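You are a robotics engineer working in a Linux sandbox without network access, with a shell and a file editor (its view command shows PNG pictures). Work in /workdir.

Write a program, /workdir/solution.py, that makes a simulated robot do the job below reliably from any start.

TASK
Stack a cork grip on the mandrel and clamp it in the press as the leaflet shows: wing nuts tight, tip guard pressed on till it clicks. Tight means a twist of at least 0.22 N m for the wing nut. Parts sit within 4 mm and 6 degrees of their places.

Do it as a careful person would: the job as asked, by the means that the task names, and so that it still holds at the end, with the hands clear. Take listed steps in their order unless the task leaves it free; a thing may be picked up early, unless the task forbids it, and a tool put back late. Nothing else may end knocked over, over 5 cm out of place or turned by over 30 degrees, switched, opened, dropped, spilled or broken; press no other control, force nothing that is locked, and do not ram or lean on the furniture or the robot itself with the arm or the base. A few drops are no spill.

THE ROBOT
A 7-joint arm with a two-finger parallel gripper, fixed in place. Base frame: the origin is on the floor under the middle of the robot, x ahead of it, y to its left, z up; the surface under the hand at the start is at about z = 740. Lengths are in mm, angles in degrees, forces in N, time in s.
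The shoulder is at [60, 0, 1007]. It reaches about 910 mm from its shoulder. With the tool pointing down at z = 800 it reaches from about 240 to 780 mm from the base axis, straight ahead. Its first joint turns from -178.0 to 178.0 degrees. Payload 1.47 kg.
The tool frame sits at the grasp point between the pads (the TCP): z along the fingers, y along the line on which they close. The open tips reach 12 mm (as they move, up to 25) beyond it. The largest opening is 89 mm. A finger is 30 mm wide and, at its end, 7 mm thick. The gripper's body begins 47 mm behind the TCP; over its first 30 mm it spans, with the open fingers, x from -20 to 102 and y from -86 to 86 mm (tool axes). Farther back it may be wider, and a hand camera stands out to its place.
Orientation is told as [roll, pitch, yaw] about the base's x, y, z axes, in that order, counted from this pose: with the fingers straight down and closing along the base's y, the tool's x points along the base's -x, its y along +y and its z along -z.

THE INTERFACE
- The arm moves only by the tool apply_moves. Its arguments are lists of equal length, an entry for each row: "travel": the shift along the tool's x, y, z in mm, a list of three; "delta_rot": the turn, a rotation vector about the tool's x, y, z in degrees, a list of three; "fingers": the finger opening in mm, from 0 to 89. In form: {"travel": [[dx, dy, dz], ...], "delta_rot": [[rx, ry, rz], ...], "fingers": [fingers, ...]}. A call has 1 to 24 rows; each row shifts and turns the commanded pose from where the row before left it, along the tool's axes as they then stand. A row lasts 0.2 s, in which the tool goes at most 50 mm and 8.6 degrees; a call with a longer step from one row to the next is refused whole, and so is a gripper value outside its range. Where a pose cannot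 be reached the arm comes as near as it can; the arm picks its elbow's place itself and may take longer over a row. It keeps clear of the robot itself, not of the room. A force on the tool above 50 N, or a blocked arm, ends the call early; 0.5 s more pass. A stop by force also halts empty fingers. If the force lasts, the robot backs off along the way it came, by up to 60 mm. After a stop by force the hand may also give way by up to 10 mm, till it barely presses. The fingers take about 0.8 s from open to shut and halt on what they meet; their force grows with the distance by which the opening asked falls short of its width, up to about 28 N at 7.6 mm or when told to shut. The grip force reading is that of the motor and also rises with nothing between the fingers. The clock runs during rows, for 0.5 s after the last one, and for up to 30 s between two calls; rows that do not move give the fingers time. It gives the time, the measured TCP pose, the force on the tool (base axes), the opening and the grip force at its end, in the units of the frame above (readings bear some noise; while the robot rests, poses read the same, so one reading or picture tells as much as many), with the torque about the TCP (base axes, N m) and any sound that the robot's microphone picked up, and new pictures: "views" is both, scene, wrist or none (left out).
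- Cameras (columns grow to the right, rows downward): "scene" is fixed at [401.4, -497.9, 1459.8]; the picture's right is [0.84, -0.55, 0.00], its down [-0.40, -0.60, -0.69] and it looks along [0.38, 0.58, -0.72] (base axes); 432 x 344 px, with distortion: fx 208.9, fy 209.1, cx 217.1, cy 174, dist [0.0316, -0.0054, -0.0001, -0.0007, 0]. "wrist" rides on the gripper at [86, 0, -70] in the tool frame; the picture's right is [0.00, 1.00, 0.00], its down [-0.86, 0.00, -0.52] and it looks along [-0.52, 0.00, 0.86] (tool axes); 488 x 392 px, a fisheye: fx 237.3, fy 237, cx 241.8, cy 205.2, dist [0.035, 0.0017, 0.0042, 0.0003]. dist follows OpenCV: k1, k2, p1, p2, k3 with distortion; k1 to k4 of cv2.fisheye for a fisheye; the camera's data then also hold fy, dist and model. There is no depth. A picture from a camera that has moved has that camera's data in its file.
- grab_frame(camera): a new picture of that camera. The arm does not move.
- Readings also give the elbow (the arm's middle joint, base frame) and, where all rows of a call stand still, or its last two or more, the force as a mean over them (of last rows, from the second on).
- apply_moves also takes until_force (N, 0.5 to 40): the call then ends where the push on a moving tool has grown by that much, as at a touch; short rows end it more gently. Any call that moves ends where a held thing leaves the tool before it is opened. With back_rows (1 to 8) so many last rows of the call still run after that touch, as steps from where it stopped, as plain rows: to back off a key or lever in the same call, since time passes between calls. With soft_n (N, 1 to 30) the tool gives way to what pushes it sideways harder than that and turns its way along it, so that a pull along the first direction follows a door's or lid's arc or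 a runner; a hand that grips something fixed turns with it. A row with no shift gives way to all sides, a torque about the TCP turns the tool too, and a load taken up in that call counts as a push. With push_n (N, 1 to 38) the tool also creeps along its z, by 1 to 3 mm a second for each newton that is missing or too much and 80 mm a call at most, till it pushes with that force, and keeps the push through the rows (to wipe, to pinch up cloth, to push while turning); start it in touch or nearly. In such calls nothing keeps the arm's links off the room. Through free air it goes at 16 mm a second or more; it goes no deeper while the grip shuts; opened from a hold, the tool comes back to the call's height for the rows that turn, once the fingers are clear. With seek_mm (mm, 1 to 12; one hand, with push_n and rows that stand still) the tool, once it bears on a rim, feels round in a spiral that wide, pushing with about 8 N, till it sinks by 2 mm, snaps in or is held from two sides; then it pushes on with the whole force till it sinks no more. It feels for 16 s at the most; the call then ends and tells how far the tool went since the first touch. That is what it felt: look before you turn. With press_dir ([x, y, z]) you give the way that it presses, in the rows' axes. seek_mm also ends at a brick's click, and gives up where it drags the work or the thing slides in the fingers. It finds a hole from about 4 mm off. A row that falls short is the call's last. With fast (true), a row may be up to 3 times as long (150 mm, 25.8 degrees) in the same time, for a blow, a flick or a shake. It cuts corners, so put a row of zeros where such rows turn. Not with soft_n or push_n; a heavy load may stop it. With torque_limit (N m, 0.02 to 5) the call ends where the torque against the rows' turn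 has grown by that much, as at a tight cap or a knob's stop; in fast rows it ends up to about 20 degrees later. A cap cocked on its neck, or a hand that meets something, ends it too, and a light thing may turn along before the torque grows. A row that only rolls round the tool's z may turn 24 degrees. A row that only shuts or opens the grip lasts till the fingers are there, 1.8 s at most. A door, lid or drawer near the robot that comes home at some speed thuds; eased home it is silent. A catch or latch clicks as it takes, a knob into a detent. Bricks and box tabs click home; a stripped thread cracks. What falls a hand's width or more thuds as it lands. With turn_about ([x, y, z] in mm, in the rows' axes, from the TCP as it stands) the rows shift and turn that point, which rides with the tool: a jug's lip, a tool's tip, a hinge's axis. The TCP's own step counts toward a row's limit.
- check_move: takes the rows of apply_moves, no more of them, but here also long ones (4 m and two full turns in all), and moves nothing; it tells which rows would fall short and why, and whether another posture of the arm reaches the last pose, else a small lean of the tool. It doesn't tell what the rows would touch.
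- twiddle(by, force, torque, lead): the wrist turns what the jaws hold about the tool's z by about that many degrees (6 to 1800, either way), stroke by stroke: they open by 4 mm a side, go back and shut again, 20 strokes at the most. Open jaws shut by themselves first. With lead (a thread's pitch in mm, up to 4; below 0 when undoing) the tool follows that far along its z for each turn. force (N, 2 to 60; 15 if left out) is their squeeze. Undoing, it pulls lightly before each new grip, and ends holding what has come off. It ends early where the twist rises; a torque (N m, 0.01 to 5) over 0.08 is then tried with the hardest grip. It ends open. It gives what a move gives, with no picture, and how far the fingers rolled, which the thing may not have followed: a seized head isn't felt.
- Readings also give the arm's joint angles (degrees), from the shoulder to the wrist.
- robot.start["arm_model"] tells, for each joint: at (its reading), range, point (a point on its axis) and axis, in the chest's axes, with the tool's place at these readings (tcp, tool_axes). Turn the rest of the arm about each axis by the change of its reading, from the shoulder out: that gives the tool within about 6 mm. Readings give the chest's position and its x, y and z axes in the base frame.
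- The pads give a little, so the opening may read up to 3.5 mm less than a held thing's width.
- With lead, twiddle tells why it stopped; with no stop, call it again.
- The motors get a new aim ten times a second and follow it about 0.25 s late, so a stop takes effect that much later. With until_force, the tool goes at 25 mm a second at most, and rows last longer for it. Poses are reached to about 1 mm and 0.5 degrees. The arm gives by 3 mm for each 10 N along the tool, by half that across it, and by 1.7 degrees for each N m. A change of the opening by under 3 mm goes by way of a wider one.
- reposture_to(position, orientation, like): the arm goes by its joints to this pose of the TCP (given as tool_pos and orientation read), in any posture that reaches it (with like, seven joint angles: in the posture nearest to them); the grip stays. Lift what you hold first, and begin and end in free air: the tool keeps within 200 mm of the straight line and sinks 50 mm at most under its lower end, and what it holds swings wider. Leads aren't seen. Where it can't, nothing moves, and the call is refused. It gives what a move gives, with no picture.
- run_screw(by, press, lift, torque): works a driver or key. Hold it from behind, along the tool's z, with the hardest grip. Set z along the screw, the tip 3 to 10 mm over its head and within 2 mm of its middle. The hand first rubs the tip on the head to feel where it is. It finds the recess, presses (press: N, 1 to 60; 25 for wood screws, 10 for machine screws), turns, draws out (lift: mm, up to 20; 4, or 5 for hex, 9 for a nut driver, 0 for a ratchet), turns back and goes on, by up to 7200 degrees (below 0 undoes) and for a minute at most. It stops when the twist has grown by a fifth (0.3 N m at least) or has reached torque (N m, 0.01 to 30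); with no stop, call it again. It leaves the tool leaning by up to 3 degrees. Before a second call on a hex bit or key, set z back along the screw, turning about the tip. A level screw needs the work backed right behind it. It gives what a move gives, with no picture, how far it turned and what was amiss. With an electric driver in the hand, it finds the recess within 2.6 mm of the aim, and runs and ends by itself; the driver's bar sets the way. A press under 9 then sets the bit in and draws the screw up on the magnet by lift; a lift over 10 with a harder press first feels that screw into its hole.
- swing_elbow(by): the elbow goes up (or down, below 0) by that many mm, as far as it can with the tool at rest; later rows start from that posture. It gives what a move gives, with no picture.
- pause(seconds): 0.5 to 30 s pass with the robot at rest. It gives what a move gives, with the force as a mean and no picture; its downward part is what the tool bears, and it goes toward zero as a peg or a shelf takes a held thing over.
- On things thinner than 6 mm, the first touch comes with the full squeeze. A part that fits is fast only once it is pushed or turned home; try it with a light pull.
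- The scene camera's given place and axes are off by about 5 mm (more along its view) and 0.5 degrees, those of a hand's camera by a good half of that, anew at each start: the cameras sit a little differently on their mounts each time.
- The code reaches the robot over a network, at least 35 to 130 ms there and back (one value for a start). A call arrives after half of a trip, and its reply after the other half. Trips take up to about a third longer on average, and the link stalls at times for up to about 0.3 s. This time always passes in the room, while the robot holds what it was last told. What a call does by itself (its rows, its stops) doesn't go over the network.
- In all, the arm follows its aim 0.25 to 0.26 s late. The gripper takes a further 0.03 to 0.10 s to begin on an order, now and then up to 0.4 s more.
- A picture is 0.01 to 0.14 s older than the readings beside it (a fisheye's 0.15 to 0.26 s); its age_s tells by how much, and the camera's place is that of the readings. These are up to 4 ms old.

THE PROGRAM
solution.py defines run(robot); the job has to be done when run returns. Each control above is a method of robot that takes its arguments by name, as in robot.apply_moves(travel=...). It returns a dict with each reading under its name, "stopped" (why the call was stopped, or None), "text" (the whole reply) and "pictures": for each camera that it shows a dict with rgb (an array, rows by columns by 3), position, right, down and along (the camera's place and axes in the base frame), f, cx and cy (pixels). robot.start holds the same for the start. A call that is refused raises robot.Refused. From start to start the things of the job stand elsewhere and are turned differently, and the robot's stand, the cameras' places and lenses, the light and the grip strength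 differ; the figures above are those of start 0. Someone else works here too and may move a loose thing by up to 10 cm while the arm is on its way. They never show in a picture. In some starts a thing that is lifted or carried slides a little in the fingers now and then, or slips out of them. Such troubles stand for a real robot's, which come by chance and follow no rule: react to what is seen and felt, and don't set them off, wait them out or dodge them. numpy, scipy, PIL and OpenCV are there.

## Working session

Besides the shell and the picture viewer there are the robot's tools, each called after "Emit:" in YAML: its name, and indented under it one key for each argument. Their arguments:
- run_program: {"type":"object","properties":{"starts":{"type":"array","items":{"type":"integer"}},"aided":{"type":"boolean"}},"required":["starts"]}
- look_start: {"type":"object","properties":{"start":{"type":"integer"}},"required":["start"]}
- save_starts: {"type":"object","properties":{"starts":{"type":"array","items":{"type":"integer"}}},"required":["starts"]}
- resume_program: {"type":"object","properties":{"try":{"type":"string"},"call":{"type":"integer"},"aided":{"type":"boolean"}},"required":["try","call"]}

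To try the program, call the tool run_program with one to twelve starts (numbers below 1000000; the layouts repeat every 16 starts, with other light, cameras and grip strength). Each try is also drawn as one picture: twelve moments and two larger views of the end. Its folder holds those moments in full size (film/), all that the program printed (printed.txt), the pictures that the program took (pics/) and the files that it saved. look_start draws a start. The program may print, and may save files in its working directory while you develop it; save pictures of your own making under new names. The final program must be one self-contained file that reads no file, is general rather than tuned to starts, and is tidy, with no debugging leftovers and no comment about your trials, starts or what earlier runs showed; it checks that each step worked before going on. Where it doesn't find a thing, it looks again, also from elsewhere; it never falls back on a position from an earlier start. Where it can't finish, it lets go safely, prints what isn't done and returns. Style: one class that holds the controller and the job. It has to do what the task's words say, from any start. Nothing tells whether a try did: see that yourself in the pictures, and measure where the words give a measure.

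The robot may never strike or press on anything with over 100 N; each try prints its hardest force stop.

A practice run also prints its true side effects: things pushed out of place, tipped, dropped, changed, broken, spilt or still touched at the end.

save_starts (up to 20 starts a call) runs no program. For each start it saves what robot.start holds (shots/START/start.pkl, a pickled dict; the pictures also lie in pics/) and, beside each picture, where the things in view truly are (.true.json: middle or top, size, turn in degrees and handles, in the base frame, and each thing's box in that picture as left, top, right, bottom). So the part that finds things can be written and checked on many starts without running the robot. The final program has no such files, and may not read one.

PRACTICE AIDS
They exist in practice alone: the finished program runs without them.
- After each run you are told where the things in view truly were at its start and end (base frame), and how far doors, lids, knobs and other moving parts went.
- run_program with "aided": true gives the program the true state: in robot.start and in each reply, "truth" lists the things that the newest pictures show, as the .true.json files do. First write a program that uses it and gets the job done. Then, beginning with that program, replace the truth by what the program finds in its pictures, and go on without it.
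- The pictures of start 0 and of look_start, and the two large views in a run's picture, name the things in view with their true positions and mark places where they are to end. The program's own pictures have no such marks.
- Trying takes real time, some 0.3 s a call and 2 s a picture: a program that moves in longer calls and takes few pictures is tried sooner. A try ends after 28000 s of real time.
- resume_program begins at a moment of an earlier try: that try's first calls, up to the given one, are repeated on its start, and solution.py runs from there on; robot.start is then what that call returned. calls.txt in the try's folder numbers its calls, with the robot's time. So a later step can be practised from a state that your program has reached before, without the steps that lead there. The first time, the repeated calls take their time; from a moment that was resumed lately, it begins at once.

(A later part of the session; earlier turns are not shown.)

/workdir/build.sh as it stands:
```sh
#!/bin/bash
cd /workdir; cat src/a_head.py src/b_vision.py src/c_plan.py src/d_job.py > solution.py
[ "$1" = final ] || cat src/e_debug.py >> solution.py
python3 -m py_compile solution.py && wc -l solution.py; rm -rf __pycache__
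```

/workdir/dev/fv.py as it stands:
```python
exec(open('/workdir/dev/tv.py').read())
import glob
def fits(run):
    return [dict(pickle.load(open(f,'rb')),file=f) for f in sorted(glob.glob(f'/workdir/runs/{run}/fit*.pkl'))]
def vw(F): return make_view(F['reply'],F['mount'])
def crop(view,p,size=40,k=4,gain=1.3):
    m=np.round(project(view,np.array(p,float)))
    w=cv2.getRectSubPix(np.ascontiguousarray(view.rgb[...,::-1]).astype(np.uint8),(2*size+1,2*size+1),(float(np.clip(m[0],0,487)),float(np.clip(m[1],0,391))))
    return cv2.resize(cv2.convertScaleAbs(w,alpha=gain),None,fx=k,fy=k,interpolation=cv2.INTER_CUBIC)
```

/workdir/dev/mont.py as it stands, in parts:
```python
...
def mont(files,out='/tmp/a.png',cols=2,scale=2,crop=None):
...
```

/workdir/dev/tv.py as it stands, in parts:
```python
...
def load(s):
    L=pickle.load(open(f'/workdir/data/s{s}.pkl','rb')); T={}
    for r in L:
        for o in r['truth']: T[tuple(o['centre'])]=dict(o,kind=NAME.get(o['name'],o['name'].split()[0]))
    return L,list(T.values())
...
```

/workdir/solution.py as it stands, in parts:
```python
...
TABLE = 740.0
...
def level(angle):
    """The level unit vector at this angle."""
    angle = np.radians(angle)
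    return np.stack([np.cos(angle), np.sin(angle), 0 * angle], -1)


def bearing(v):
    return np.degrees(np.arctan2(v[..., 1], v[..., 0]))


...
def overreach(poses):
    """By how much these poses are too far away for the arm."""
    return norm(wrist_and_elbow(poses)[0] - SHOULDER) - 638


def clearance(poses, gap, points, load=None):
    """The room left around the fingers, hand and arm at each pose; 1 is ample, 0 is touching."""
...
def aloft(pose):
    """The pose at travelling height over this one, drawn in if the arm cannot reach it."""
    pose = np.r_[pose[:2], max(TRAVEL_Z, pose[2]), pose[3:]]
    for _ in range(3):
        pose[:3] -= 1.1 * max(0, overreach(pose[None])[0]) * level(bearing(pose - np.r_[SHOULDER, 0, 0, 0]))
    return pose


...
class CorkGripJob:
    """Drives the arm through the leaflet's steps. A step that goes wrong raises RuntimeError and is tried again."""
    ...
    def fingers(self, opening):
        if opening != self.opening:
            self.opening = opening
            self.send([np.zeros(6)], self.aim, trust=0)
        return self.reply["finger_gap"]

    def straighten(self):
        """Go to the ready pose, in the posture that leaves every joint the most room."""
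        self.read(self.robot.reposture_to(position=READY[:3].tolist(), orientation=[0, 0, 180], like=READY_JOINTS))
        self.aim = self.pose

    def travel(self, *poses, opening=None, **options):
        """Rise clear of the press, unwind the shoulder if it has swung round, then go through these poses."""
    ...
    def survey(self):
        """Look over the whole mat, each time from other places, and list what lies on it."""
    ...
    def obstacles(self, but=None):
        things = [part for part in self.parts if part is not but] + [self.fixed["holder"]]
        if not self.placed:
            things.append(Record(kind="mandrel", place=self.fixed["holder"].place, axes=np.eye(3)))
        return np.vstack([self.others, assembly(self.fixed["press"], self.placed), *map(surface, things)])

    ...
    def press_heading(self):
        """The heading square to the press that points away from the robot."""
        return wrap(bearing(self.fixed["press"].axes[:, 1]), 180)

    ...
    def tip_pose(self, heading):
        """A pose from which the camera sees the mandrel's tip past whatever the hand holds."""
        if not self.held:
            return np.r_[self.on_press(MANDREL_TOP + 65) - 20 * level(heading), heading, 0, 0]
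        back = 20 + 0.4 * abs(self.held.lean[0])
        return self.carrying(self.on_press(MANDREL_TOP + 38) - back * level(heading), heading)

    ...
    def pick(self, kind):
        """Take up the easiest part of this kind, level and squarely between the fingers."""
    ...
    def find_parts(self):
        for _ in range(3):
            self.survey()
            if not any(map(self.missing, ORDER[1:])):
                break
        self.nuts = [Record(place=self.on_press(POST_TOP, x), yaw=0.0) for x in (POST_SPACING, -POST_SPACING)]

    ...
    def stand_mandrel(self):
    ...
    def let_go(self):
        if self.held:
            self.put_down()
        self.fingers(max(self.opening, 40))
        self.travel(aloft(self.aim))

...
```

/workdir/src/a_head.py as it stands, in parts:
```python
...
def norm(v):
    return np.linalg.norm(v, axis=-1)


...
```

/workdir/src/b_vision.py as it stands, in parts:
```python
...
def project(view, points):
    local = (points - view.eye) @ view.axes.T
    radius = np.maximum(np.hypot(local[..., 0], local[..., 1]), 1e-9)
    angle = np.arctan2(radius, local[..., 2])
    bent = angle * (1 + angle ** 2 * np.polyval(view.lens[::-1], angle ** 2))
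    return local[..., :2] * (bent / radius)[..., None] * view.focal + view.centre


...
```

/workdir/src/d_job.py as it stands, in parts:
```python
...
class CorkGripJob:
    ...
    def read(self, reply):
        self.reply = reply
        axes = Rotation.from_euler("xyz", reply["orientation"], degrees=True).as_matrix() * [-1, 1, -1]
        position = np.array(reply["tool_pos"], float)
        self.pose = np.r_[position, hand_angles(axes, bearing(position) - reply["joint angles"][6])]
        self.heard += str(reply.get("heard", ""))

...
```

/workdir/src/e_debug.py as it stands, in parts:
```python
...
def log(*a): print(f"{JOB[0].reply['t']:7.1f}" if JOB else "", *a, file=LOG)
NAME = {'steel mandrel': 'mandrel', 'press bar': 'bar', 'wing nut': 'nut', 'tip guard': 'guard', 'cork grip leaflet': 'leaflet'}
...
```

Emit:
run_program:
  starts: [104,105,106,107,108,109,110,111,112,113,114,115]

```text
start 104: the program ran to its end; ended at 748 s after 422 calls; force stops 0; side effects: none; picture: runs/036_start104/film.png
truly, at the start (base frame, mm): steel mandrel middle [731.0, 198.0, 851.0], turned 90.0 degrees; black cork ring middle [562.0, 269.0, 746.0], turned 78.0 degrees; red cork ring middle [615.0, -367.0, 746.0], turned -162.0 degrees; plain cork ring middle [628.0, 293.0, 746.0], turned -74.0 degrees; plain cork ring middle [528.0, 59.0, 746.0], turned 166.0 degrees; long cork ring middle [512.0, -42.0, 753.0], turned -8.0 degrees; green cork ring middle [594.0, -245.0, 746.0], turned -55.0 degrees; long cork ring middle [650.0, 180.0, 753.0], turned 2.0 degrees; plain cork ring middle [764.0, 309.0, 746.0], turned -79.0 degrees; red cork ring middle [654.0, -243.0, 746.0], turned 149.0 degrees; black cork ring middle [540.0, 176.0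, 746.0], turned -147.0 degrees; press bar middle [527.0, -301.0, 747.0], turned 92.0 degrees; wing nut middle [861.0, 36.0, 750.0], turned -154.0 degrees; wing nut middle [445.0, -195.0, 750.0], turned -142.0 degrees; tip guard middle [665.0, -331.0, 749.0], turned 94.0 degrees
truly, at the end (base frame, mm): plain cork ring middle [600.0, 30.0, 885.0], turned 6.0 degrees; long cork ring middle [600.0, 30.0, 866.0], turned 11.0 degrees; green cork ring middle [600.0, 30.0, 847.0], turned -36.0 degrees; long cork ring middle [600.0, 30.0, 828.0], turned -22.0 degrees; plain cork ring middle [600.0, 30.0, 809.0], turned -117.0 degrees; press bar middle [600.0, 30.0, 924.0], turned 90.0 degrees; wing nut middle [600.0, 90.0, 942.0], turned -76.0 degrees; wing nut middle [600.0, -30.0, 941.0], turned -15.0 degrees; tip guard middle [600.0, 30.0, 952.0], turned 120.0 degrees
plain: the fingers closed to 0 mm at the plain part
Done: the grip is stacked and clamped, and the tip guard is on.

start 105: the program ran to its end; ended at 630 s after 276 calls; force stops 0; side effects: none; picture: runs/036_start105/film.png
truly, at the start (base frame, mm): steel mandrel middle [731.0, 148.0, 851.0], turned 90.0 degrees; black cork ring middle [474.0, 299.0, 746.0], turned 47.0 degrees; red cork ring middle [736.0, -362.0, 746.0], turned 13.0 degrees; plain cork ring middle [474.0, -134.0, 746.0], turned 176.0 degrees; plain cork ring middle [418.0, 90.0, 746.0], turned 92.0 degrees; long cork ring middle [491.0, 195.0, 753.0], turned -9.0 degrees; green cork ring middle [536.0, -188.0, 746.0], turned -138.0 degrees; long cork ring middle [749.0, 40.0, 753.0], turned -118.0 degrees; plain cork ring middle [540.0, 383.0, 746.0], turned 88.0 degrees; red cork ring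 middle [652.0, -362.0, 746.0], turned 119.0 degrees; black cork ring middle [806.0, -23.0, 746.0], turned 1.0 degrees; press bar middle [718.0, -139.0, 747.0], turned 66.0 degrees; wing nut middle [570.0, 171.0, 750.0], turned -53.0 degrees; wing nut middle [434.0, -444.0, 750.0], turned 137.0 degrees; tip guard middle [736.0, -25.0, 749.0], turned -42.0 degrees
truly, at the end (base frame, mm): steel mandrel middle [600.0, -20.0, 849.0], turned 90.0 degrees; red cork ring middle [736.0, -362.0, 746.0], turned 13.0 degrees; plain cork ring middle [418.0, 90.0, 746.0], turned 92.0 degrees; long cork ring middle [385.0, -169.0, 756.0], turned 41.0 degrees; green cork ring middle [600.0, -20.0, 847.0], turned -118.0 degrees; long cork ring middle [600.0, -20.0, 828.0], turned -152.0 degrees; black cork ring middle [806.0, -23.0, 746.0], turned 1.0 degrees; press bar middle [718.0, -139.0, 747.0], turned 66.0 degrees; wing nut middle [570.0, 171.0, 750.0], turned -53.0 degrees; wing nut middle [434.0, -444.0, 750.0], turned 137.0 degrees; tip guard middle [736.0, -25.0, 749.0], turned -42.0 degrees
long: the long left the fingers
long: the long part is no longer where it was
long: the long part is no longer where it was
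long: the long part is no longer where it was
long: the long part is no longer where it was
long: the long part is no longer where it was
long: the long part is no longer where it was
long: the long part is no longer where it was
long: the long part is no longer where it was
long: the long part is no longer where it was
long: the long part is no longer where it was
Stopped (gave up at: long). Not done: long, plain, red, black, bar, nut, nut, tightening, guard.

start 106: the program ran to its end; ended at 763 s after 415 calls; force stops 0; side effects: none; picture: runs/036_start106/film.png
truly, at the start (base frame, mm): steel mandrel middle [731.0, 48.0, 851.0], turned 90.0 degrees; black cork ring middle [806.0, -77.0, 746.0], turned -10.0 degrees; red cork ring middle [663.0, -153.0, 746.0], turned 91.0 degrees; plain cork ring middle [804.0, 260.0, 746.0], turned 67.0 degrees; plain cork ring middle [754.0, -202.0, 746.0], turned 75.0 degrees; long cork ring middle [745.0, -32.0, 753.0], turned 55.0 degrees; green cork ring middle [400.0, -40.0, 746.0], turned 164.0 degrees; long cork ring middle [515.0, 16.0, 753.0], turned 2.0 degrees; plain cork ring middle [505.0, 116.0, 746.0], turned 156.0 degrees; red cork ring middle [471.0, -407.0, 746.0], turned 71.0 degrees; black cork ring middle [483.0, -86.0, 746.0], turned 140.0 degrees; press bar middle [431.0, -235.0, 747.0], turned -7.0 degrees; wing nut middle [591.0, 210.0, 750.0], turned -35.0 degrees; wing nut middle [578.0, -314.0, 750.0], turned 44.0 degrees; tip guard middle [504.0, -455.0, 749.0], turned -49.0 degrees
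truly, at the end (base frame, mm): plain cork ring middle [600.0, -120.0, 809.0], turned 91.0 degrees; long cork ring middle [600.0, -120.0, 866.0], turned 57.0 degrees; green cork ring middle [600.0, -120.0, 847.0], turned 153.0 degrees; long cork ring middle [600.0, -120.0, 828.0], turned 1.0 degrees; plain cork ring middle [600.0, -120.0, 797.0], turned 125.0 degrees; red cork ring middle [600.0, -120.0, 784.0], turned 92.0 degrees; black cork ring middle [600.0, -120.0, 771.0], turned 156.0 degrees; press bar middle [600.0, -121.0, 924.0], turned -90.0 degrees; wing nut middle [600.0, -60.0, 942.0], turned 21.0 degrees; wing nut middle [600.0, -180.0, 941.0], turned 151.0 degrees; tip guard middle [600.0, -120.0, 952.0], turned -8.0 degrees
long: the fingers closed to 0 mm at the long part
bar: the bar left the fingers
Done: the grip is stacked and clamped, and the tip guard is on.

start 107: the program ran to its end; ended at 357 s after 142 calls; force stops 0; side effects: none; picture: runs/036_start107/film.png
truly, at the start (base frame, mm): steel mandrel middle [731.0, 98.0, 851.0], turned 90.0 degrees; black cork ring middle [404.0, 17.0, 746.0], turned -104.0 degrees; red cork ring middle [725.0, -216.0, 746.0], turned 133.0 degrees; plain cork ring middle [530.0, -169.0, 746.0], turned 124.0 degrees; plain cork ring middle [484.0, -74.0, 746.0], turned 61.0 degrees; long cork ring middle [586.0, 246.0, 753.0], turned -139.0 degrees; green cork ring middle [498.0, 32.0, 746.0], turned 11.0 degrees; long cork ring middle [635.0, 131.0, 753.0], turned 112.0 degrees; plain cork ring middle [751.0, 299.0, 746.0], turned 80.0 degrees; red cork ring middle [518.0, -490.0, 746.0], turned -31.0 degrees; black cork ring middle [798.0, 180.0, 746.0], turned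 13.0 degrees; press bar middle [644.0, -406.0, 747.0], turned 86.0 degrees; wing nut middle [461.0, -392.0, 750.0], turned -81.0 degrees; tip guard middle [609.0, -245.0, 749.0], turned 99.0 degrees
truly, at the end (base frame, mm): steel mandrel middle [648.0, -153.0, 745.0], turned -37.0 degrees; black cork ring middle [404.0, 17.0, 746.0], turned -104.0 degrees; red cork ring middle [725.0, -216.0, 746.0], turned 133.0 degrees; plain cork ring middle [530.0, -169.0, 746.0], turned 124.0 degrees; plain cork ring middle [484.0, -74.0, 746.0], turned 61.0 degrees; long cork ring middle [586.0, 246.0, 753.0], turned -139.0 degrees; green cork ring middle [498.0, 32.0, 746.0], turned 11.0 degrees; long cork ring middle [635.0, 131.0, 753.0], turned 112.0 degrees; plain cork ring middle [751.0, 299.0, 746.0], turned 80.0 degrees; red cork ring middle [518.0, -490.0, 746.0], turned -31.0 degrees; black cork ring middle [798.0, 180.0, 746.0], turned 13.0 degrees; press bar middle [644.0, -406.0, 747.0], turned 86.0 degrees; wing nut middle [727.0, -59.0, 750.0], turned -119.0 degrees; wing nut middle [461.0, -392.0, 750.0], turned -81.0 degrees; tip guard middle [609.0, -245.0, 749.0], turned 99.0 degrees
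mandrel: the mandrel left the fingers
mandrel: the mandrel is not in its holder
mandrel: the mandrel is not in its holder
mandrel: the mandrel is not in its holder
mandrel: the mandrel is not in its holder
mandrel: the mandrel is not in its holder
mandrel: the mandrel is not in its holder
Stopped (gave up at: mandrel). Not done: mandrel, black, red, plain, plain, long, green, long, plain, red, black, bar, nut, nut, tightening, guard.

start 108: the program ran to its end; ended at 716 s after 396 calls; force stops 0; side effects: none; picture: runs/036_start108/film.png
truly, at the start (base frame, mm): steel mandrel middle [781.0, 148.0, 851.0], turned 90.0 degrees; black cork ring middle [724.0, 269.0, 746.0], turned -137.0 degrees; red cork ring middle [782.0, -250.0, 746.0], turned -70.0 degrees; plain cork ring middle [547.0, -10.0, 746.0], turned -167.0 degrees; plain cork ring middle [731.0, -165.0, 746.0], turned -46.0 degrees; long cork ring middle [873.0, 235.0, 753.0], turned -176.0 degrees; green cork ring middle [610.0, -220.0, 746.0], turned -85.0 degrees; long cork ring middle [653.0, 185.0, 753.0], turned -129.0 degrees; plain cork ring middle [452.0, 20.0, 746.0], turned 45.0 degrees; red cork ring middle [703.0, -306.0, 746.0], turned 113.0 degrees; black cork ring middle [673.0, 370.0, 746.0], turned -107.0 degrees; press bar middle [809.0, -86.0, 747.0], turned -91.0 degrees; wing nut middle [741.0, 78.0, 750.0], turned -151.0 degrees; wing nut middle [544.0, -279.0, 750.0], turned -157.0 degrees
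truly, at the end (base frame, mm): black cork ring middle [650.0, -20.0, 771.0], turned -172.0 degrees; red cork ring middle [650.0, -20.0, 898.0], turned -46.0 degrees; plain cork ring middle [650.0, -20.0, 885.0], turned -133.0 degrees; plain cork ring middle [650.0, -20.0, 809.0], turned -37.0 degrees; long cork ring middle [650.0, -20.0, 866.0], turned 154.0 degrees; green cork ring middle [650.0, -20.0, 847.0], turned -73.0 degrees; long cork ring middle [650.0, -20.0, 828.0], turned -135.0 degrees; plain cork ring middle [650.0, -20.0, 797.0], turned 55.0 degrees; red cork ring middle [650.0, -20.0, 784.0], turned 121.0 degrees; press bar middle [650.0, -21.0, 924.0], turned 90.0 degrees; wing nut middle [650.0, 40.0, 942.0], turned -118.0 degrees; wing nut middle [650.0, -80.0, 941.0], turned -42.0 degrees; tip guard middle [650.0, -20.0, 952.0], turned -106.0 degrees
Done: the grip is stacked and clamped, and the tip guard is on.

start 109: the program ran to its end; ended at 801 s after 442 calls; force stops 0; side effects: none; picture: runs/036_start109/film.png
truly, at the start (base frame, mm): steel mandrel middle [731.0, 48.0, 851.0], turned 90.0 degrees; black cork ring middle [529.0, -43.0, 746.0], turned 5.0 degrees; red cork ring middle [441.0, -410.0, 746.0], turned -82.0 degrees; plain cork ring middle [693.0, -82.0, 746.0], turned -29.0 degrees; plain cork ring middle [455.0, -475.0, 746.0], turned -75.0 degrees; long cork ring middle [774.0, 194.0, 753.0], turned 81.0 degrees; green cork ring middle [453.0, -281.0, 746.0], turned -174.0 degrees; long cork ring middle [712.0, 219.0, 753.0], turned -135.0 degrees; plain cork ring middle [462.0, 229.0, 746.0], turned -157.0 degrees; red cork ring middle [722.0, -178.0, 746.0], turned -47.0 degrees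; black cork ring middle [662.0, 42.0, 746.0], turned 47.0 degrees; press bar middle [588.0, -312.0, 747.0], turned 7.0 degrees; wing nut middle [885.0, 66.0, 750.0], turned -65.0 degrees; wing nut middle [511.0, -422.0, 750.0], turned -74.0 degrees; tip guard middle [668.0, -390.0, 749.0], turned -111.0 degrees
truly, at the end (base frame, mm): red cork ring middle [600.0, -120.0, 784.0], turned -67.0 degrees; plain cork ring middle [600.0, -120.0, 809.0], turned -4.0 degrees; plain cork ring middle [600.0, -120.0, 885.0], turned -28.0 degrees; long cork ring middle [600.0, -120.0, 866.0], turned 77.0 degrees; green cork ring middle [600.0, -120.0, 847.0], turned -126.0 degrees; long cork ring middle [600.0, -120.0, 828.0], turned -152.0 degrees; plain cork ring middle [600.0, -120.0, 797.0], turned 173.0 degrees; black cork ring middle [600.0, -120.0, 771.0], turned 45.0 degrees; press bar middle [600.0, -121.0, 924.0], turned 90.0 degrees; wing nut middle [600.0, -180.0, 941.0], turned 132.0 degrees; wing nut middle [600.0, -60.0, 942.0], turned 79.0 degrees; tip guard middle [600.0, -120.0, 952.0], turned -79.0 degrees
red: the fingers closed to 0 mm at the red part
bar: the bar left the fingers
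nut: the nut left the fingers
Done: the grip is stacked and clamped, and the tip guard is on.

start 110: the program ran to its end; ended at 379 s after 151 calls; force stops 0; side effects: none; picture: runs/036_start110/film.png
truly, at the start (base frame, mm): steel mandrel middle [731.0, -2.0, 851.0], turned 90.0 degrees; black cork ring middle [592.0, 73.0, 746.0], turned 132.0 degrees; red cork ring middle [426.0, -159.0, 746.0], turned 178.0 degrees; plain cork ring middle [882.0, 170.0, 746.0], turned -77.0 degrees; plain cork ring middle [362.0, -363.0, 746.0], turned -39.0 degrees; long cork ring middle [650.0, 183.0, 753.0], turned 178.0 degrees; green cork ring middle [476.0, -79.0, 746.0], turned -136.0 degrees; long cork ring middle [529.0, -219.0, 753.0], turned 85.0 degrees; plain cork ring middle [357.0, 29.0, 746.0], turned 98.0 degrees; red cork ring middle [673.0, -367.0, 746.0], turned 118.0 degrees; black cork ring middle [833.0, 33.0, 746.0], turned -175.0 degrees; press bar middle [818.0, -176.0, 747.0], turned 2.0 degrees; wing nut middle [360.0, -70.0, 750.0], turned 98.0 degrees; wing nut middle [650.0, -286.0, 750.0], turned -172.0 degrees; tip guard middle [377.0, -457.0, 749.0], turned 108.0 degrees
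truly, at the end (base frame, mm): steel mandrel middle [687.0, -208.0, 745.0], turned -42.0 degrees; black cork ring middle [592.0, 73.0, 746.0], turned 132.0 degrees; red cork ring middle [426.0, -159.0, 746.0], turned 178.0 degrees; plain cork ring middle [882.0, 170.0, 746.0], turned -77.0 degrees; plain cork ring middle [362.0, -363.0, 746.0], turned -39.0 degrees; long cork ring middle [650.0, 183.0, 753.0], turned 178.0 degrees; green cork ring middle [476.0, -79.0, 746.0], turned -136.0 degrees; long cork ring middle [529.0, -219.0, 753.0], turned 85.0 degrees; plain cork ring middle [357.0, 29.0, 746.0], turned 98.0 degrees; red cork ring middle [673.0, -367.0, 746.0], turned 118.0 degrees; black cork ring middle [833.0, 33.0, 746.0], turned -175.0 degrees; press bar middle [818.0, -176.0, 747.0], turned 2.0 degrees; wing nut middle [360.0, -70.0, 750.0], turned 98.0 degrees; wing nut middle [497.0, -322.0, 750.0], turned 167.0 degrees; tip guard middle [377.0, -457.0, 749.0], turned 108.0 degrees
mandrel: the mandrel left the fingers
mandrel: the mandrel is not in its holder
mandrel: the mandrel is not in its holder
mandrel: the mandrel is not in its holder
mandrel: the mandrel is not in its holder
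mandrel: the mandrel is not in its holder
mandrel: the mandrel is not in its holder
Stopped (gave up at: mandrel). Not done: mandrel, black, red, plain, plain, long, green, long, plain, red, black, bar, nut, nut, tightening, guard.

start 111: the program ran to its end; ended at 721 s after 398 calls; force stops 0; side effects: none; picture: runs/036_start111/film.png
truly, at the start (base frame, mm): steel mandrel middle [781.0, 98.0, 851.0], turned 90.0 degrees; black cork ring middle [821.0, -82.0, 746.0], turned 12.0 degrees; red cork ring middle [591.0, -212.0, 746.0], turned 45.0 degrees; plain cork ring middle [561.0, -17.0, 746.0], turned 15.0 degrees; plain cork ring middle [724.0, -240.0, 746.0], turned 29.0 degrees; long cork ring middle [522.0, 158.0, 753.0], turned 99.0 degrees; green cork ring middle [578.0, 78.0, 746.0], turned -38.0 degrees; long cork ring middle [763.0, 23.0, 753.0], turned 48.0 degrees; plain cork ring middle [807.0, 265.0, 746.0], turned -61.0 degrees; red cork ring middle [507.0, -433.0, 746.0], turned 93.0 degrees; black cork ring middle [521.0, -104.0, 746.0], turned 45.0 degrees; press bar middle [638.0, -388.0, 747.0], turned 65.0 degrees; wing nut middle [651.0, 253.0, 750.0], turned 58.0 degrees; wing nut middle [415.0, -281.0, 750.0], turned 136.0 degrees
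truly, at the end (base frame, mm): red cork ring middle [650.0, -70.0, 898.0], turned 81.0 degrees; plain cork ring middle [650.0, -70.0, 809.0], turned -12.0 degrees; plain cork ring middle [650.0, -70.0, 797.0], turned 30.0 degrees; long cork ring middle [650.0, -70.0, 828.0], turned 64.0 degrees; green cork ring middle [650.0, -70.0, 847.0], turned -44.0 degrees; long cork ring middle [650.0, -70.0, 866.0], turned 41.0 degrees; plain cork ring middle [650.0, -70.0, 885.0], turned -69.0 degrees; red cork ring middle [650.0, -70.0, 784.0], turned 139.0 degrees; black cork ring middle [650.0, -70.0, 771.0], turned 46.0 degrees; press bar middle [650.0, -71.0, 925.0], turned 90.0 degrees; wing nut middle [650.0, -130.0, 941.0], turned 155.0 degrees; wing nut middle [650.0, -10.0, 943.0], turned -39.0 degrees; tip guard middle [650.0, -70.0, 952.0], turned -23.0 degrees
Done: the grip is stacked and clamped, and the tip guard is on.

start 112: the program ran to its end; ended at 657 s after 383 calls; force stops 0; side effects: none; picture: runs/036_start112/film.png
truly, at the start (base frame, mm): steel mandrel middle [731.0, 198.0, 851.0], turned 90.0 degrees; black cork ring middle [664.0, 267.0, 746.0], turned -89.0 degrees; red cork ring middle [643.0, -374.0, 746.0], turned -79.0 degrees; plain cork ring middle [766.0, 159.0, 746.0], turned 92.0 degrees; plain cork ring middle [497.0, 28.0, 746.0], turned -106.0 degrees; long cork ring middle [689.0, 83.0, 753.0], turned 4.0 degrees; green cork ring middle [721.0, -28.0, 746.0], turned 134.0 degrees; long cork ring middle [444.0, -3.0, 753.0], turned -173.0 degrees; plain cork ring middle [606.0, 233.0, 746.0], turned -105.0 degrees; red cork ring middle [418.0, -94.0, 746.0], turned -139.0 degrees; black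 cork ring middle [676.0, 349.0, 746.0], turned 50.0 degrees; press bar middle [521.0, -184.0, 747.0], turned 12.0 degrees; wing nut middle [508.0, 160.0, 750.0], turned 52.0 degrees; wing nut middle [730.0, -289.0, 750.0], turned 12.0 degrees; tip guard middle [306.0, -232.0, 749.0], turned 137.0 degrees
truly, at the end (base frame, mm): long cork ring middle [600.0, 30.0, 866.0], turned -8.0 degrees; green cork ring middle [600.0, 30.0, 847.0], turned 112.0 degrees; long cork ring middle [600.0, 30.0, 828.0], turned -164.0 degrees; plain cork ring middle [600.0, 30.0, 797.0], turned -133.0 degrees; press bar middle [600.0, 30.0, 924.0], turned 90.0 degrees; wing nut middle [600.0, 90.0, 942.0], turned 51.0 degrees; wing nut middle [600.0, -30.0, 941.0], turned 140.0 degrees; tip guard middle [601.0, 30.0, 952.0], turned 173.0 degrees
Done: the grip is stacked and clamped, and the tip guard is on.

start 113: the program ran to its end; ended at 735 s after 419 calls; force stops 0; side effects: none; picture: runs/036_start113/film.png
truly, at the start (base frame, mm): steel mandrel middle [731.0, 148.0, 851.0], turned 90.0 degrees; black cork ring middle [673.0, 46.0, 746.0], turned -20.0 degrees; red cork ring middle [771.0, -81.0, 746.0], turned 28.0 degrees; plain cork ring middle [437.0, 50.0, 746.0], turned -160.0 degrees; plain cork ring middle [502.0, -278.0, 746.0], turned -83.0 degrees; long cork ring middle [868.0, 154.0, 753.0], turned 62.0 degrees; green cork ring middle [819.0, -23.0, 746.0], turned -91.0 degrees; long cork ring middle [785.0, 76.0, 753.0], turned 74.0 degrees; plain cork ring middle [585.0, 145.0, 746.0], turned 39.0 degrees; red cork ring middle [709.0, -41.0, 746.0], turned 157.0 degrees; black cork ring middle [723.0, 275.0, 746.0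], turned -174.0 degrees; press bar middle [703.0, -263.0, 747.0], turned 88.0 degrees; wing nut middle [490.0, 220.0, 750.0], turned -59.0 degrees; wing nut middle [444.0, -299.0, 750.0], turned 2.0 degrees; tip guard middle [493.0, -75.0, 749.0], turned -137.0 degrees
truly, at the end (base frame, mm): long cork ring middle [600.0, -20.0, 866.0], turned 36.0 degrees; green cork ring middle [600.0, -20.0, 847.0], turned -87.0 degrees; long cork ring middle [600.0, -20.0, 828.0], turned 31.0 degrees; press bar middle [600.0, -21.0, 924.0], turned 90.0 degrees; wing nut middle [600.0, -80.0, 942.0], turned 160.0 degrees; wing nut middle [600.0, 40.0, 942.0], turned 78.0 degrees; tip guard middle [600.0, -20.0, 952.0], turned -88.0 degrees
long: the fingers closed to 0 mm at the long part
Done: the grip is stacked and clamped, and the tip guard is on.

start 114: the program ran to its end; ended at 794 s after 475 calls; force stops 0; side effects: none; picture: runs/036_start114/film.png
truly, at the start (base frame, mm): steel mandrel middle [731.0, 198.0, 851.0], turned 90.0 degrees; black cork ring middle [747.0, 100.0, 746.0], turned 75.0 degrees; red cork ring middle [376.0, -105.0, 746.0], turned -171.0 degrees; plain cork ring middle [525.0, 330.0, 746.0], turned 45.0 degrees; plain cork ring middle [512.0, 42.0, 746.0], turned -4.0 degrees; long cork ring middle [679.0, 277.0, 753.0], turned 138.0 degrees; green cork ring middle [585.0, -264.0, 746.0], turned 114.0 degrees; long cork ring middle [628.0, 471.0, 753.0], turned 173.0 degrees; plain cork ring middle [505.0, 267.0, 746.0], turned 72.0 degrees; red cork ring middle [392.0, -389.0, 746.0], turned -162.0 degrees; black cork ring middle [804.0, 4.0, 746.0], turned 63.0 degrees; press bar middle [714.0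, -278.0, 747.0], turned 100.0 degrees; wing nut middle [619.0, 377.0, 750.0], turned -55.0 degrees; wing nut middle [643.0, -109.0, 750.0], turned 37.0 degrees; tip guard middle [466.0, -3.0, 749.0], turned -47.0 degrees
truly, at the end (base frame, mm): long cork ring middle [600.0, 30.0, 828.0], turned 106.0 degrees; green cork ring middle [600.0, 30.0, 847.0], turned 120.0 degrees; long cork ring middle [600.0, 30.0, 866.0], turned 132.0 degrees; plain cork ring middle [600.0, 30.0, 809.0], turned 46.0 degrees; press bar middle [600.0, 29.0, 925.0], turned 90.0 degrees; wing nut middle [600.0, 90.0, 943.0], turned 127.0 degrees; wing nut middle [600.0, -30.0, 942.0], turned 160.0 degrees; tip guard middle [600.0, 30.0, 952.0], turned -7.0 degrees
mandrel: the mandrel does not go into the hole
Done: the grip is stacked and clamped, and the tip guard is on.

start 115: the program ran to its end; ended at 661 s after 379 calls; force stops 0; side effects: none; picture: runs/036_start115/film.png
truly, at the start (base frame, mm): steel mandrel middle [781.0, 148.0, 851.0], turned 90.0 degrees; black cork ring middle [844.0, 255.0, 746.0], turned 0.0 degrees; red cork ring middle [517.0, -130.0, 746.0], turned 170.0 degrees; plain cork ring middle [448.0, -56.0, 746.0], turned -133.0 degrees; plain cork ring middle [702.0, -201.0, 746.0], turned 58.0 degrees; long cork ring middle [681.0, 159.0, 753.0], turned 120.0 degrees; green cork ring middle [761.0, -62.0, 746.0], turned 94.0 degrees; long cork ring middle [525.0, 82.0, 753.0], turned 136.0 degrees; plain cork ring middle [580.0, 304.0, 746.0], turned -163.0 degrees; red cork ring middle [629.0, -283.0, 746.0], turned 15.0 degrees; black cork ring middle [868.0, 144.0, 746.0], turned -104.0 degrees; press bar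 middle [683.0, -405.0, 747.0], turned 87.0 degrees; wing nut middle [559.0, -13.0, 750.0], turned 158.0 degrees; wing nut middle [485.0, -302.0, 750.0], turned -104.0 degrees; tip guard middle [628.0, -330.0, 749.0], turned 11.0 degrees
truly, at the end (base frame, mm): red cork ring middle [650.0, -20.0, 784.0], turned -169.0 degrees; plain cork ring middle [650.0, -20.0, 809.0], turned -139.0 degrees; plain cork ring middle [650.0, -20.0, 885.0], turned 75.0 degrees; long cork ring middle [650.0, -20.0, 866.0], turned 97.0 degrees; green cork ring middle [650.0, -20.0, 847.0], turned 114.0 degrees; long cork ring middle [650.0, -20.0, 828.0], turned 140.0 degrees; plain cork ring middle [650.0, -20.0, 797.0], turned 146.0 degrees; red cork ring middle [650.0, -20.0, 898.0], turned 59.0 degrees; black cork ring middle [650.0, -20.0, 771.0], turned -117.0 degrees; press bar middle [650.0, -20.0, 924.0], turned 90.0 degrees; wing nut middle [650.0, -80.0, 942.0], turned -171.0 degrees; wing nut middle [650.0, 40.0, 942.0], turned 52.0 degrees; tip guard middle [650.0, -20.0, 952.0], turned 40.0 degrees
Done: the grip is stacked and clamped, and the tip guard is on.
```

```bash
cd /workdir && sed -n 10,40p runs/036_start107/calls.txt | tr '\n' ';' ; echo; sed -n 10,45p runs/036_start110/calls.txt | tr '\n' ';'; echo; ls runs/036_start107/pics | head -60 | tr '\n' ' '; echo; ls runs/036_start110/pics | head -60 | tr '\n' ' '; cat dev/mont.py dev/dv.py mkexp.sh; ls exp
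```

```text
10 25.6 s apply_moves;11 29.4 s apply_moves;12 44.0 s apply_moves;13 47.2 s apply_moves;14 48.0 s apply_moves;15 49.2 s apply_moves;16 50.6 s apply_moves;17 53.8 s apply_moves;18 55.0 s apply_moves;19 55.8 s apply_moves;20 57.5 s apply_moves;21 58.7 s apply_moves;22 61.1 s apply_moves;23 63.5 s apply_moves;24 66.2 s apply_moves;25 68.8 s apply_moves;26 71.2 s apply_moves;27 73.8 s apply_moves;28 77.6 s apply_moves;29 81.4 s apply_moves;30 89.4 s apply_moves;31 91.4 s apply_moves;32 93.3 s apply_moves;33 96.5 s apply_moves;34 97.3 s apply_moves;35 98.5 s apply_moves;36 99.9 s apply_moves;37 100.9 s apply_moves;38 101.7 s apply_moves;39 104.0 s apply_moves;40 105.2 s apply_moves;
10 27.1 s apply_moves;11 30.9 s apply_moves;12 45.6 s apply_moves;13 47.5 s apply_moves;14 49.1 s apply_moves;15 51.6 s apply_moves;16 52.4 s apply_moves;17 53.6 s apply_moves;18 55.6 s apply_moves;19 58.0 s apply_moves;20 60.7 s apply_moves;21 61.7 s apply_moves;22 63.7 s apply_moves;23 67.0 s apply_moves;24 70.7 s apply_moves;25 71.5 s apply_moves;26 72.9 s apply_moves;27 74.3 s apply_moves;28 76.9 s apply_moves;29 78.5 s apply_moves;30 79.3 s apply_moves;31 81.5 s apply_moves;32 82.7 s apply_moves;33 85.1 s apply_moves;34 87.5 s apply_moves;35 90.1 s apply_moves;36 92.7 s apply_moves;37 95.2 s apply_moves;38 97.8 s apply_moves;39 101.6 s apply_moves;40 105.4 s apply_moves;41 113.5 s apply_moves;42 115.5 s apply_moves;43 117.5 s apply_moves;44 120.7 s apply_moves;45 121.5 s apply_moves;
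000_scene.json 000_scene.png 000_wrist.json 000_wrist.png 004_wrist.json 004_wrist.png 005_wrist.json 005_wrist.png 006_wrist.json 006_wrist.png 008_wrist.json 008_wrist.png 009_wrist.json 009_wrist.png 011_wrist.json 011_wrist.png 012_wrist.json 012_wrist.png 014_wrist.json 014_wrist.png 015_wrist.json 015_wrist.png 029_wrist.json 029_wrist.png 030_wrist.json 030_wrist.png 032_wrist.json 032_wrist.png 033_wrist.json 033_wrist.png 035_wrist.json 035_wrist.png 036_wrist.json 036_wrist.png 038_wrist.json 038_wrist.png 039_wrist.json 039_wrist.png 041_wrist.json 041_wrist.png 042_wrist.json 042_wrist.png 044_wrist.json 044_wrist.png 055_wrist.json 055_wrist.png 056_wrist.json 056_wrist.png 058_wrist.json 058_wrist.png 062_wrist.json 062_wrist.png 063_wrist.json 063_wrist.png 064_wrist.json 064_wrist.png 066_wrist.json 066_wrist.png 067_wrist.json 067_wrist.png 
000_scene.json 000_scene.png 000_wrist.json 000_wrist.png 004_wrist.json 004_wrist.png 005_wrist.json 005_wrist.png 006_wrist.json 006_wrist.png 008_wrist.json 008_wrist.png 009_wrist.json 009_wrist.png 011_wrist.json 011_wrist.png 012_wrist.json 012_wrist.png 014_wrist.json 014_wrist.png 015_wrist.json 015_wrist.png 019_wrist.json 019_wrist.png 043_wrist.json 043_wrist.png 045_wrist.json 045_wrist.png 046_wrist.json 046_wrist.png 047_wrist.json 047_wrist.png 049_wrist.json 049_wrist.png 050_wrist.json 050_wrist.png 052_wrist.json 052_wrist.png 053_wrist.json 053_wrist.png 055_wrist.json 055_wrist.png 056_wrist.json 056_wrist.png 058_wrist.json 058_wrist.png 069_wrist.json 069_wrist.png 070_wrist.json 070_wrist.png 071_wrist.json 071_wrist.png 075_wrist.json 075_wrist.png 076_wrist.json 076_wrist.png 078_wrist.json 078_wrist.png 079_wrist.json 079_wrist.png import cv2,sys,numpy as np
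def mont(files,out='/tmp/a.png',cols=2,scale=2,crop=None):
    ims=[]
    for f in files:
        im=cv2.imread(f) if isinstance(f,str) else f
        if crop: im=im[crop[1]:crop[3],crop[0]:crop[2]]
        im=cv2.resize(im,None,fx=scale,fy=scale,interpolation=cv2.INTER_CUBIC)
        if isinstance(f,str): cv2.putText(im,f.split('/')[-1][:-4],(5,18),0,.6,(0,255,255),1)
        ims.append(im)
    h=max(i.shape[0] for i in ims);w=max(i.shape[1] for i in ims)
    ims=[cv2.copyMakeBorder(i,0,h-i.shape[0],0,w-i.shape[1],0) for i in ims]
    while len(ims)%cols: ims.append(np.zeros_like(ims[0]))
    cv2.imwrite(out,np.vstack([np.hstack(ims[i:i+cols]) for i in range(0,len(ims),cols)]))
exec(open('/workdir/dev/fv.py').read())
def drop(s, run='034'):
    D=pickle.load(open(f'/workdir/runs/{run}_start{s}/drop.pkl','rb'))
    V=[make_view(r,D['mount']) for r in D['replies']]
    T=list({(o['name'],*np.round(np.array(o['centre'])/8)):dict(o,kind=NAME.get(o['name'],o['name'].split()[0])) for r in D['replies'] for o in r['truth']}.values())
    return D,V,T
#!/bin/bash
# mkexp.sh state.pkl [exp.py]
cd /workdir; ./build.sh
python3 - "$1" <<'P' >> solution.py
import sys
print("RESUME =", repr(open(sys.argv[1],'rb').read()))
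P
[ -n "$2" ] && cat "$2" >> solution.py
python3 -m py_compile solution.py; rm -rf __pycache__
lvl.py
```

View /workdir/runs/036_start110/film.png

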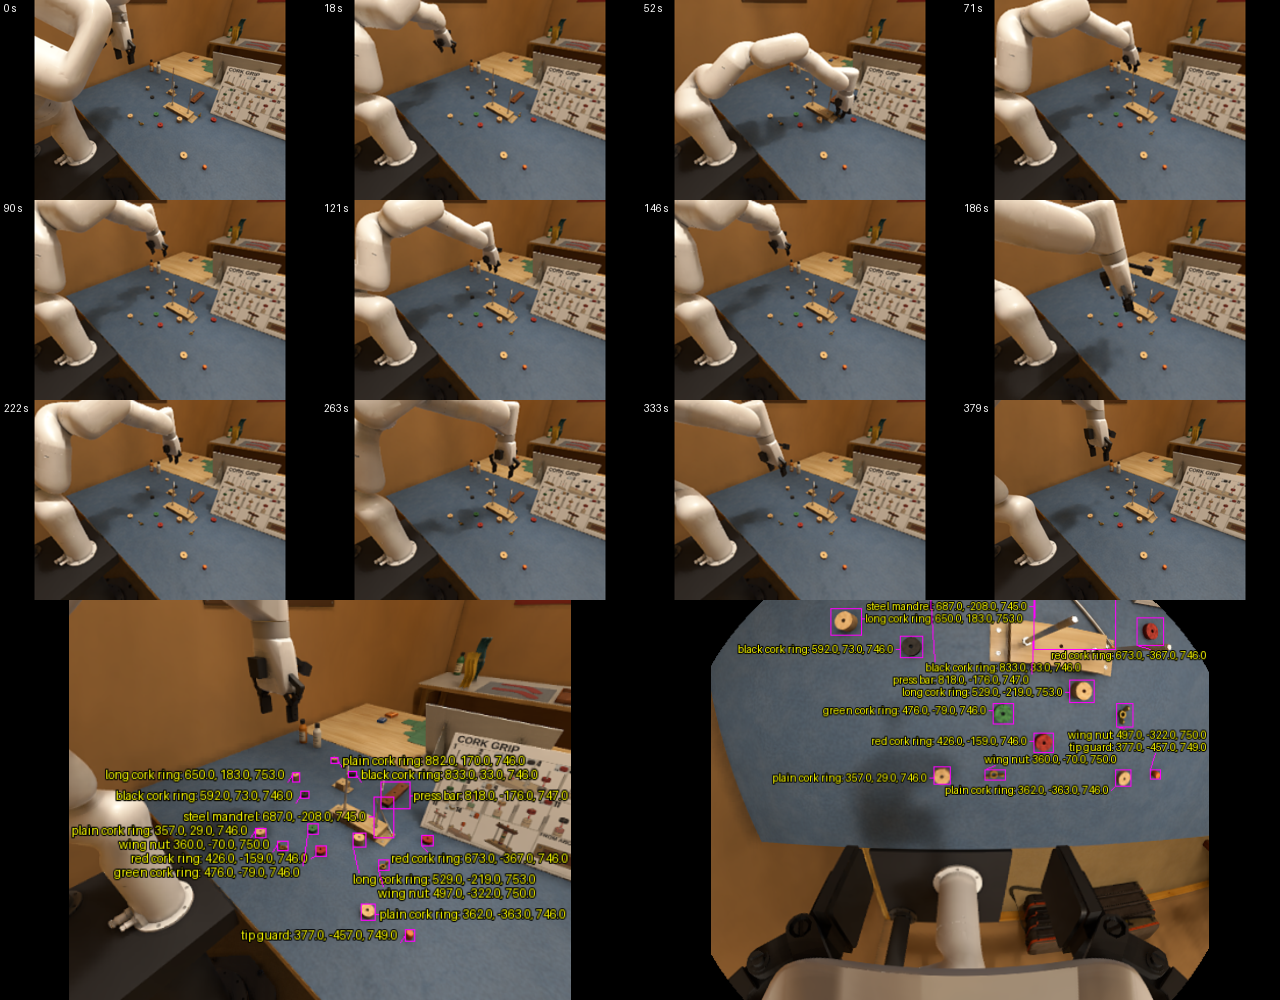

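```bash
cd /workdir && python3 - <<'P'
exec(open('dev/tv.py').read())
import json,glob
L,T=load(0)
print([o for o in T if o['kind'] in('mandrel','guard','nut')][:4])
ims=[]
for s,c in ((107,(648,-153,745)),(110,(687,-208,745))):
    fs=sorted(glob.glob(f'runs/036_start{s}/pics/*_wrist.json'))
    fs=fs[10:19] if s==107 else fs[11:20]
    best=[]
    for f in fs:
        d=json.load(open(f)); 
        v=Record(eye=np.array(d['position']),axes=np.array([d['right'],d['down'],d['along']]),focal=np.array([d['f'],d['fy']]),centre=np.array([d['cx'],d['cy']]),lens=np.array(d['dist']))
        uv=project(v,np.array(c,float)); best.append((norm(v.eye-c)+0.5*norm(uv-v.centre),f,uv))
    for _,f,uv in sorted(best,key=lambda b:b[0])[:3]:
        im=cv2.imread(f[:-5]+'.png'); ims.append(cv2.resize(cv2.getRectSubPix(im,(210,210),(float(uv[0]),float(uv[1]))),None,fx=2.2,fy=2.2,interpolation=cv2.INTER_CUBIC))
mont(ims,cols=3,scale=1)
P
```

```text
[{'name': 'steel mandrel', 'centre': [731.0, 198.0, 851.0], 'size': [6.0, 6.0, 212.0], 'yaw': 90.0, 'tilt': 1, 'foot_top_z': [745.0, 957.0], 'kind': 'mandrel'}, {'name': 'wing nut', 'centre': [508.0, 160.0, 750.0], 'size': [39.0, 16.0, 20.0], 'yaw': 52.0, 'tilt': 0, 'foot_top_z': [740.0, 760.0], 'kind': 'nut'}, {'name': 'wing nut', 'centre': [730.0, -289.0, 750.0], 'size': [39.0, 16.0, 20.0], 'yaw': 12.0, 'tilt': 0, 'foot_top_z': [740.0, 760.0], 'kind': 'nut'}, {'name': 'tip guard', 'centre': [306.0, -232.0, 749.0], 'size': [16.0, 16.0, 18.0], 'yaw': 137.0, 'tilt': 0, 'foot_top_z': [740.0, 758.0], 'kind': 'guard'}]
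```

View /tmp/a.png

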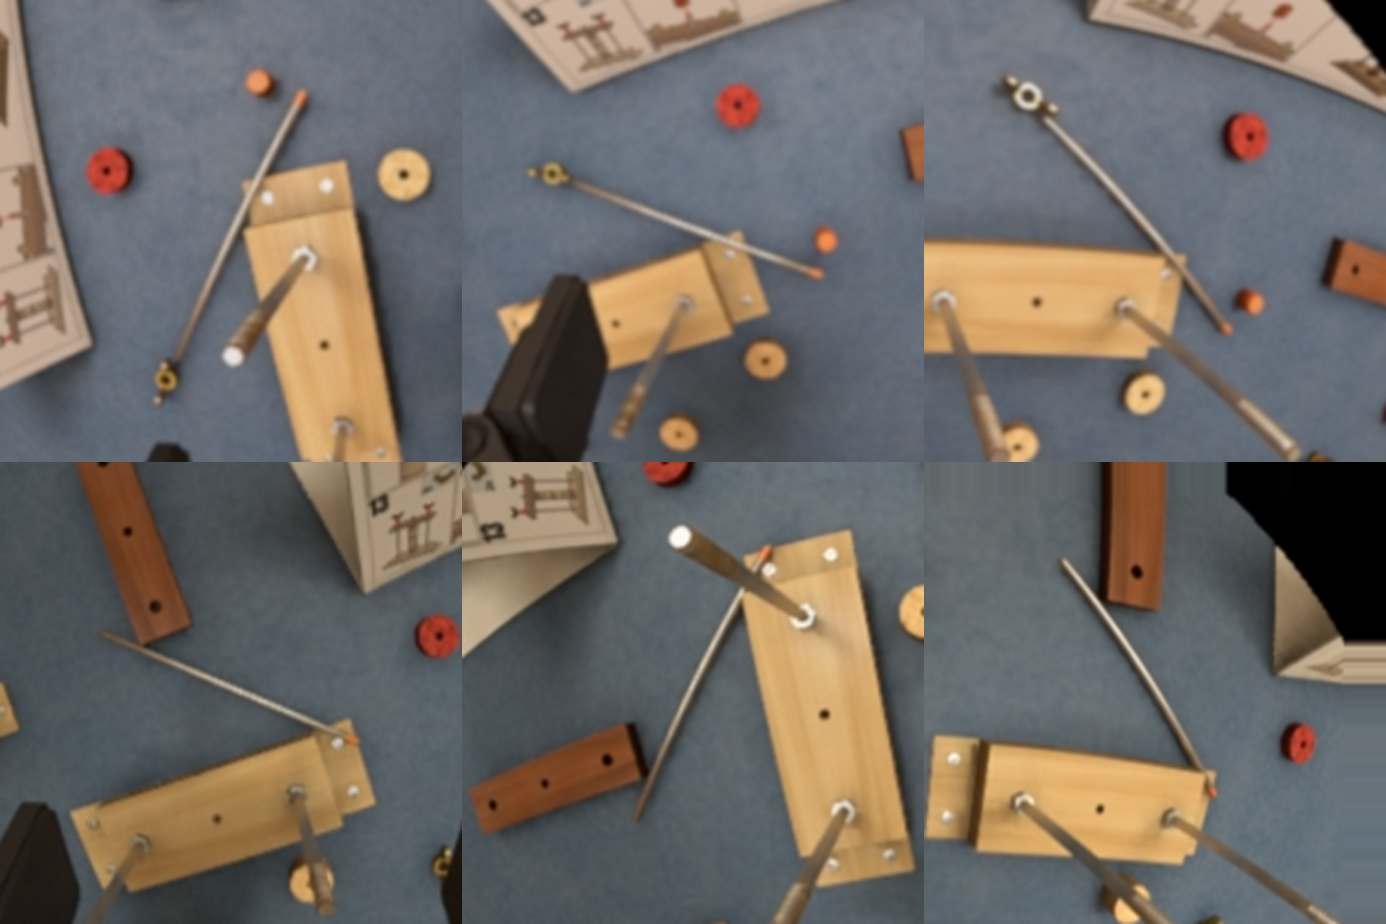

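```bash
cd /workdir && cp -r src src_036 && python3 - <<'P'
import pickle
d=pickle.load(open('shots/0/start.pkl','rb'))
for j in d['arm_model']['joints'] if 'joints' in d['arm_model'] else d['arm_model']: print(j)
P
cat > exp/inject.py <<'P'

# ======== drop injection (development only)
DROP = []; RNG = [None]
_send2 = CorkGripJob.send
def send(self, rows, goal, **k):
    if RNG[0] is None: RNG[0] = np.random.default_rng(int(abs(self.robot.start['pictures']['scene']['position'][0] * 1000)))
    if self.held and self.held.kind in DROP and len(rows) >= 4 and norm((goal - self.aim)[:3]) > 110 and 'until_force' not in k and (norm((goal - self.aim)[:2]) > 60 or RNG[0].random() < 0.4):
        DROP.remove(self.held.kind); n = int(RNG[0].integers(1, max(2, min(len(rows), 20) - 2))); part = np.array(rows[:n + 3], float)
        self.read(self.robot.apply_moves(travel=part[:, :3].tolist(), delta_rot=part[:, 3:].tolist(), fingers=[0.] * n + [self.held.width + 20.] * (len(part) - n), views='none'))
        log('INJECTED DROP', self.held.kind, n, len(rows), self.pose)
        self.aim = self.pose
        return _send2(self, [np.zeros(6)], self.pose)
    return _send2(self, rows, goal, **k)
CorkGripJob.send = send
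P
cat > exp/collect.py <<'P'

REPL = []
_look = CorkGripJob.look
def look(self, *a, **k):
    v = _look(self, *a, **k); REPL.append({k: v for k, v in self.reply.items() if k != 'text'}); return v
CorkGripJob.look = look
def close_looks(self, point):
    points = self.obstacles(); del REPL[:]
    for side in (-135, -45, 45, 135):
        poses = np.array([np.r_[(point + out * level(bearing(point) + side + swing))[:2], TABLE + height, bearing(point) + side + swing, tilt, 0]
                          for height, out, tilt in ((60, 30, 0), (60, 30, 15), (60, 0, 30), (120, 40, 0), (120, 0, 25)) for swing in (0, -20, 20)])
        for pose in poses[overreach(poses) <= 0]:
            if clearance(np.linspace(pose, aloft(pose), 6), 70, points).min() > 0.8:
                self.travel(aloft(pose), opening=70); self.look(pose); break
    return list(REPL)
def run(robot):
    j = CorkGripJob(robot); JOB.append(j); j.straighten(); j.find_parts(); out = dict(mount=j.mount, fixed=j.fixed, close=[], first=list(REPL))
    kind = ('guard', 'nut', 'long')[int(j.mount[0] * 1e4) % 3]
    for k in {kind, 'guard'}:
        p = [p for p in j.parts if p.kind == k][0]; out['close'].append((k, p.place, close_looks(j, p.place)))
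    for kind in ('long', 'long', 'guard', 'nut', 'nut', 'mandrel'):
        DROP[:] = [kind]
        try:
            if kind == 'mandrel': j.stand_mandrel()
            else: j.pick(kind); j.travel(aloft(j.tip_pose(j.press_heading()))); j.held = None; j.fingers(60)
        except RuntimeError as e: log('lost', e)
        j.let_go()
    del REPL[:]; before = list(j.parts); j.survey(); out['survey'] = list(REPL); out['before'] = before
    T = {}
    for r in REPL:
        for o in r['truth']:
            if not any(norm(np.subtract(o['centre'], c)) < 6 for c in T): T[tuple(o['centre'])] = o
    for c, o in T.items():
        k = NAME.get(o['name'], o['name'].split()[0])
        if k in ('long', 'guard', 'nut', 'mandrel'):
            print(k, o['centre'], o['tilt'], o['yaw'], end='; ')
            if o['tilt'] > 10 or k != 'mandrel':
                try: out['close'].append((k, np.array(c), close_looks(j, np.array(c))))
                except RuntimeError as e: print(e)
    pickle.dump(out, open('fall.pkl', 'wb')); j.travel(aloft(j.aim))
P
./build.sh && cat exp/inject.py exp/collect.py >> solution.py && python3 -m py_compile solution.py
```

```text
at
range
point
axis
slides
tcp
tool_axes
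1243 solution.py
```

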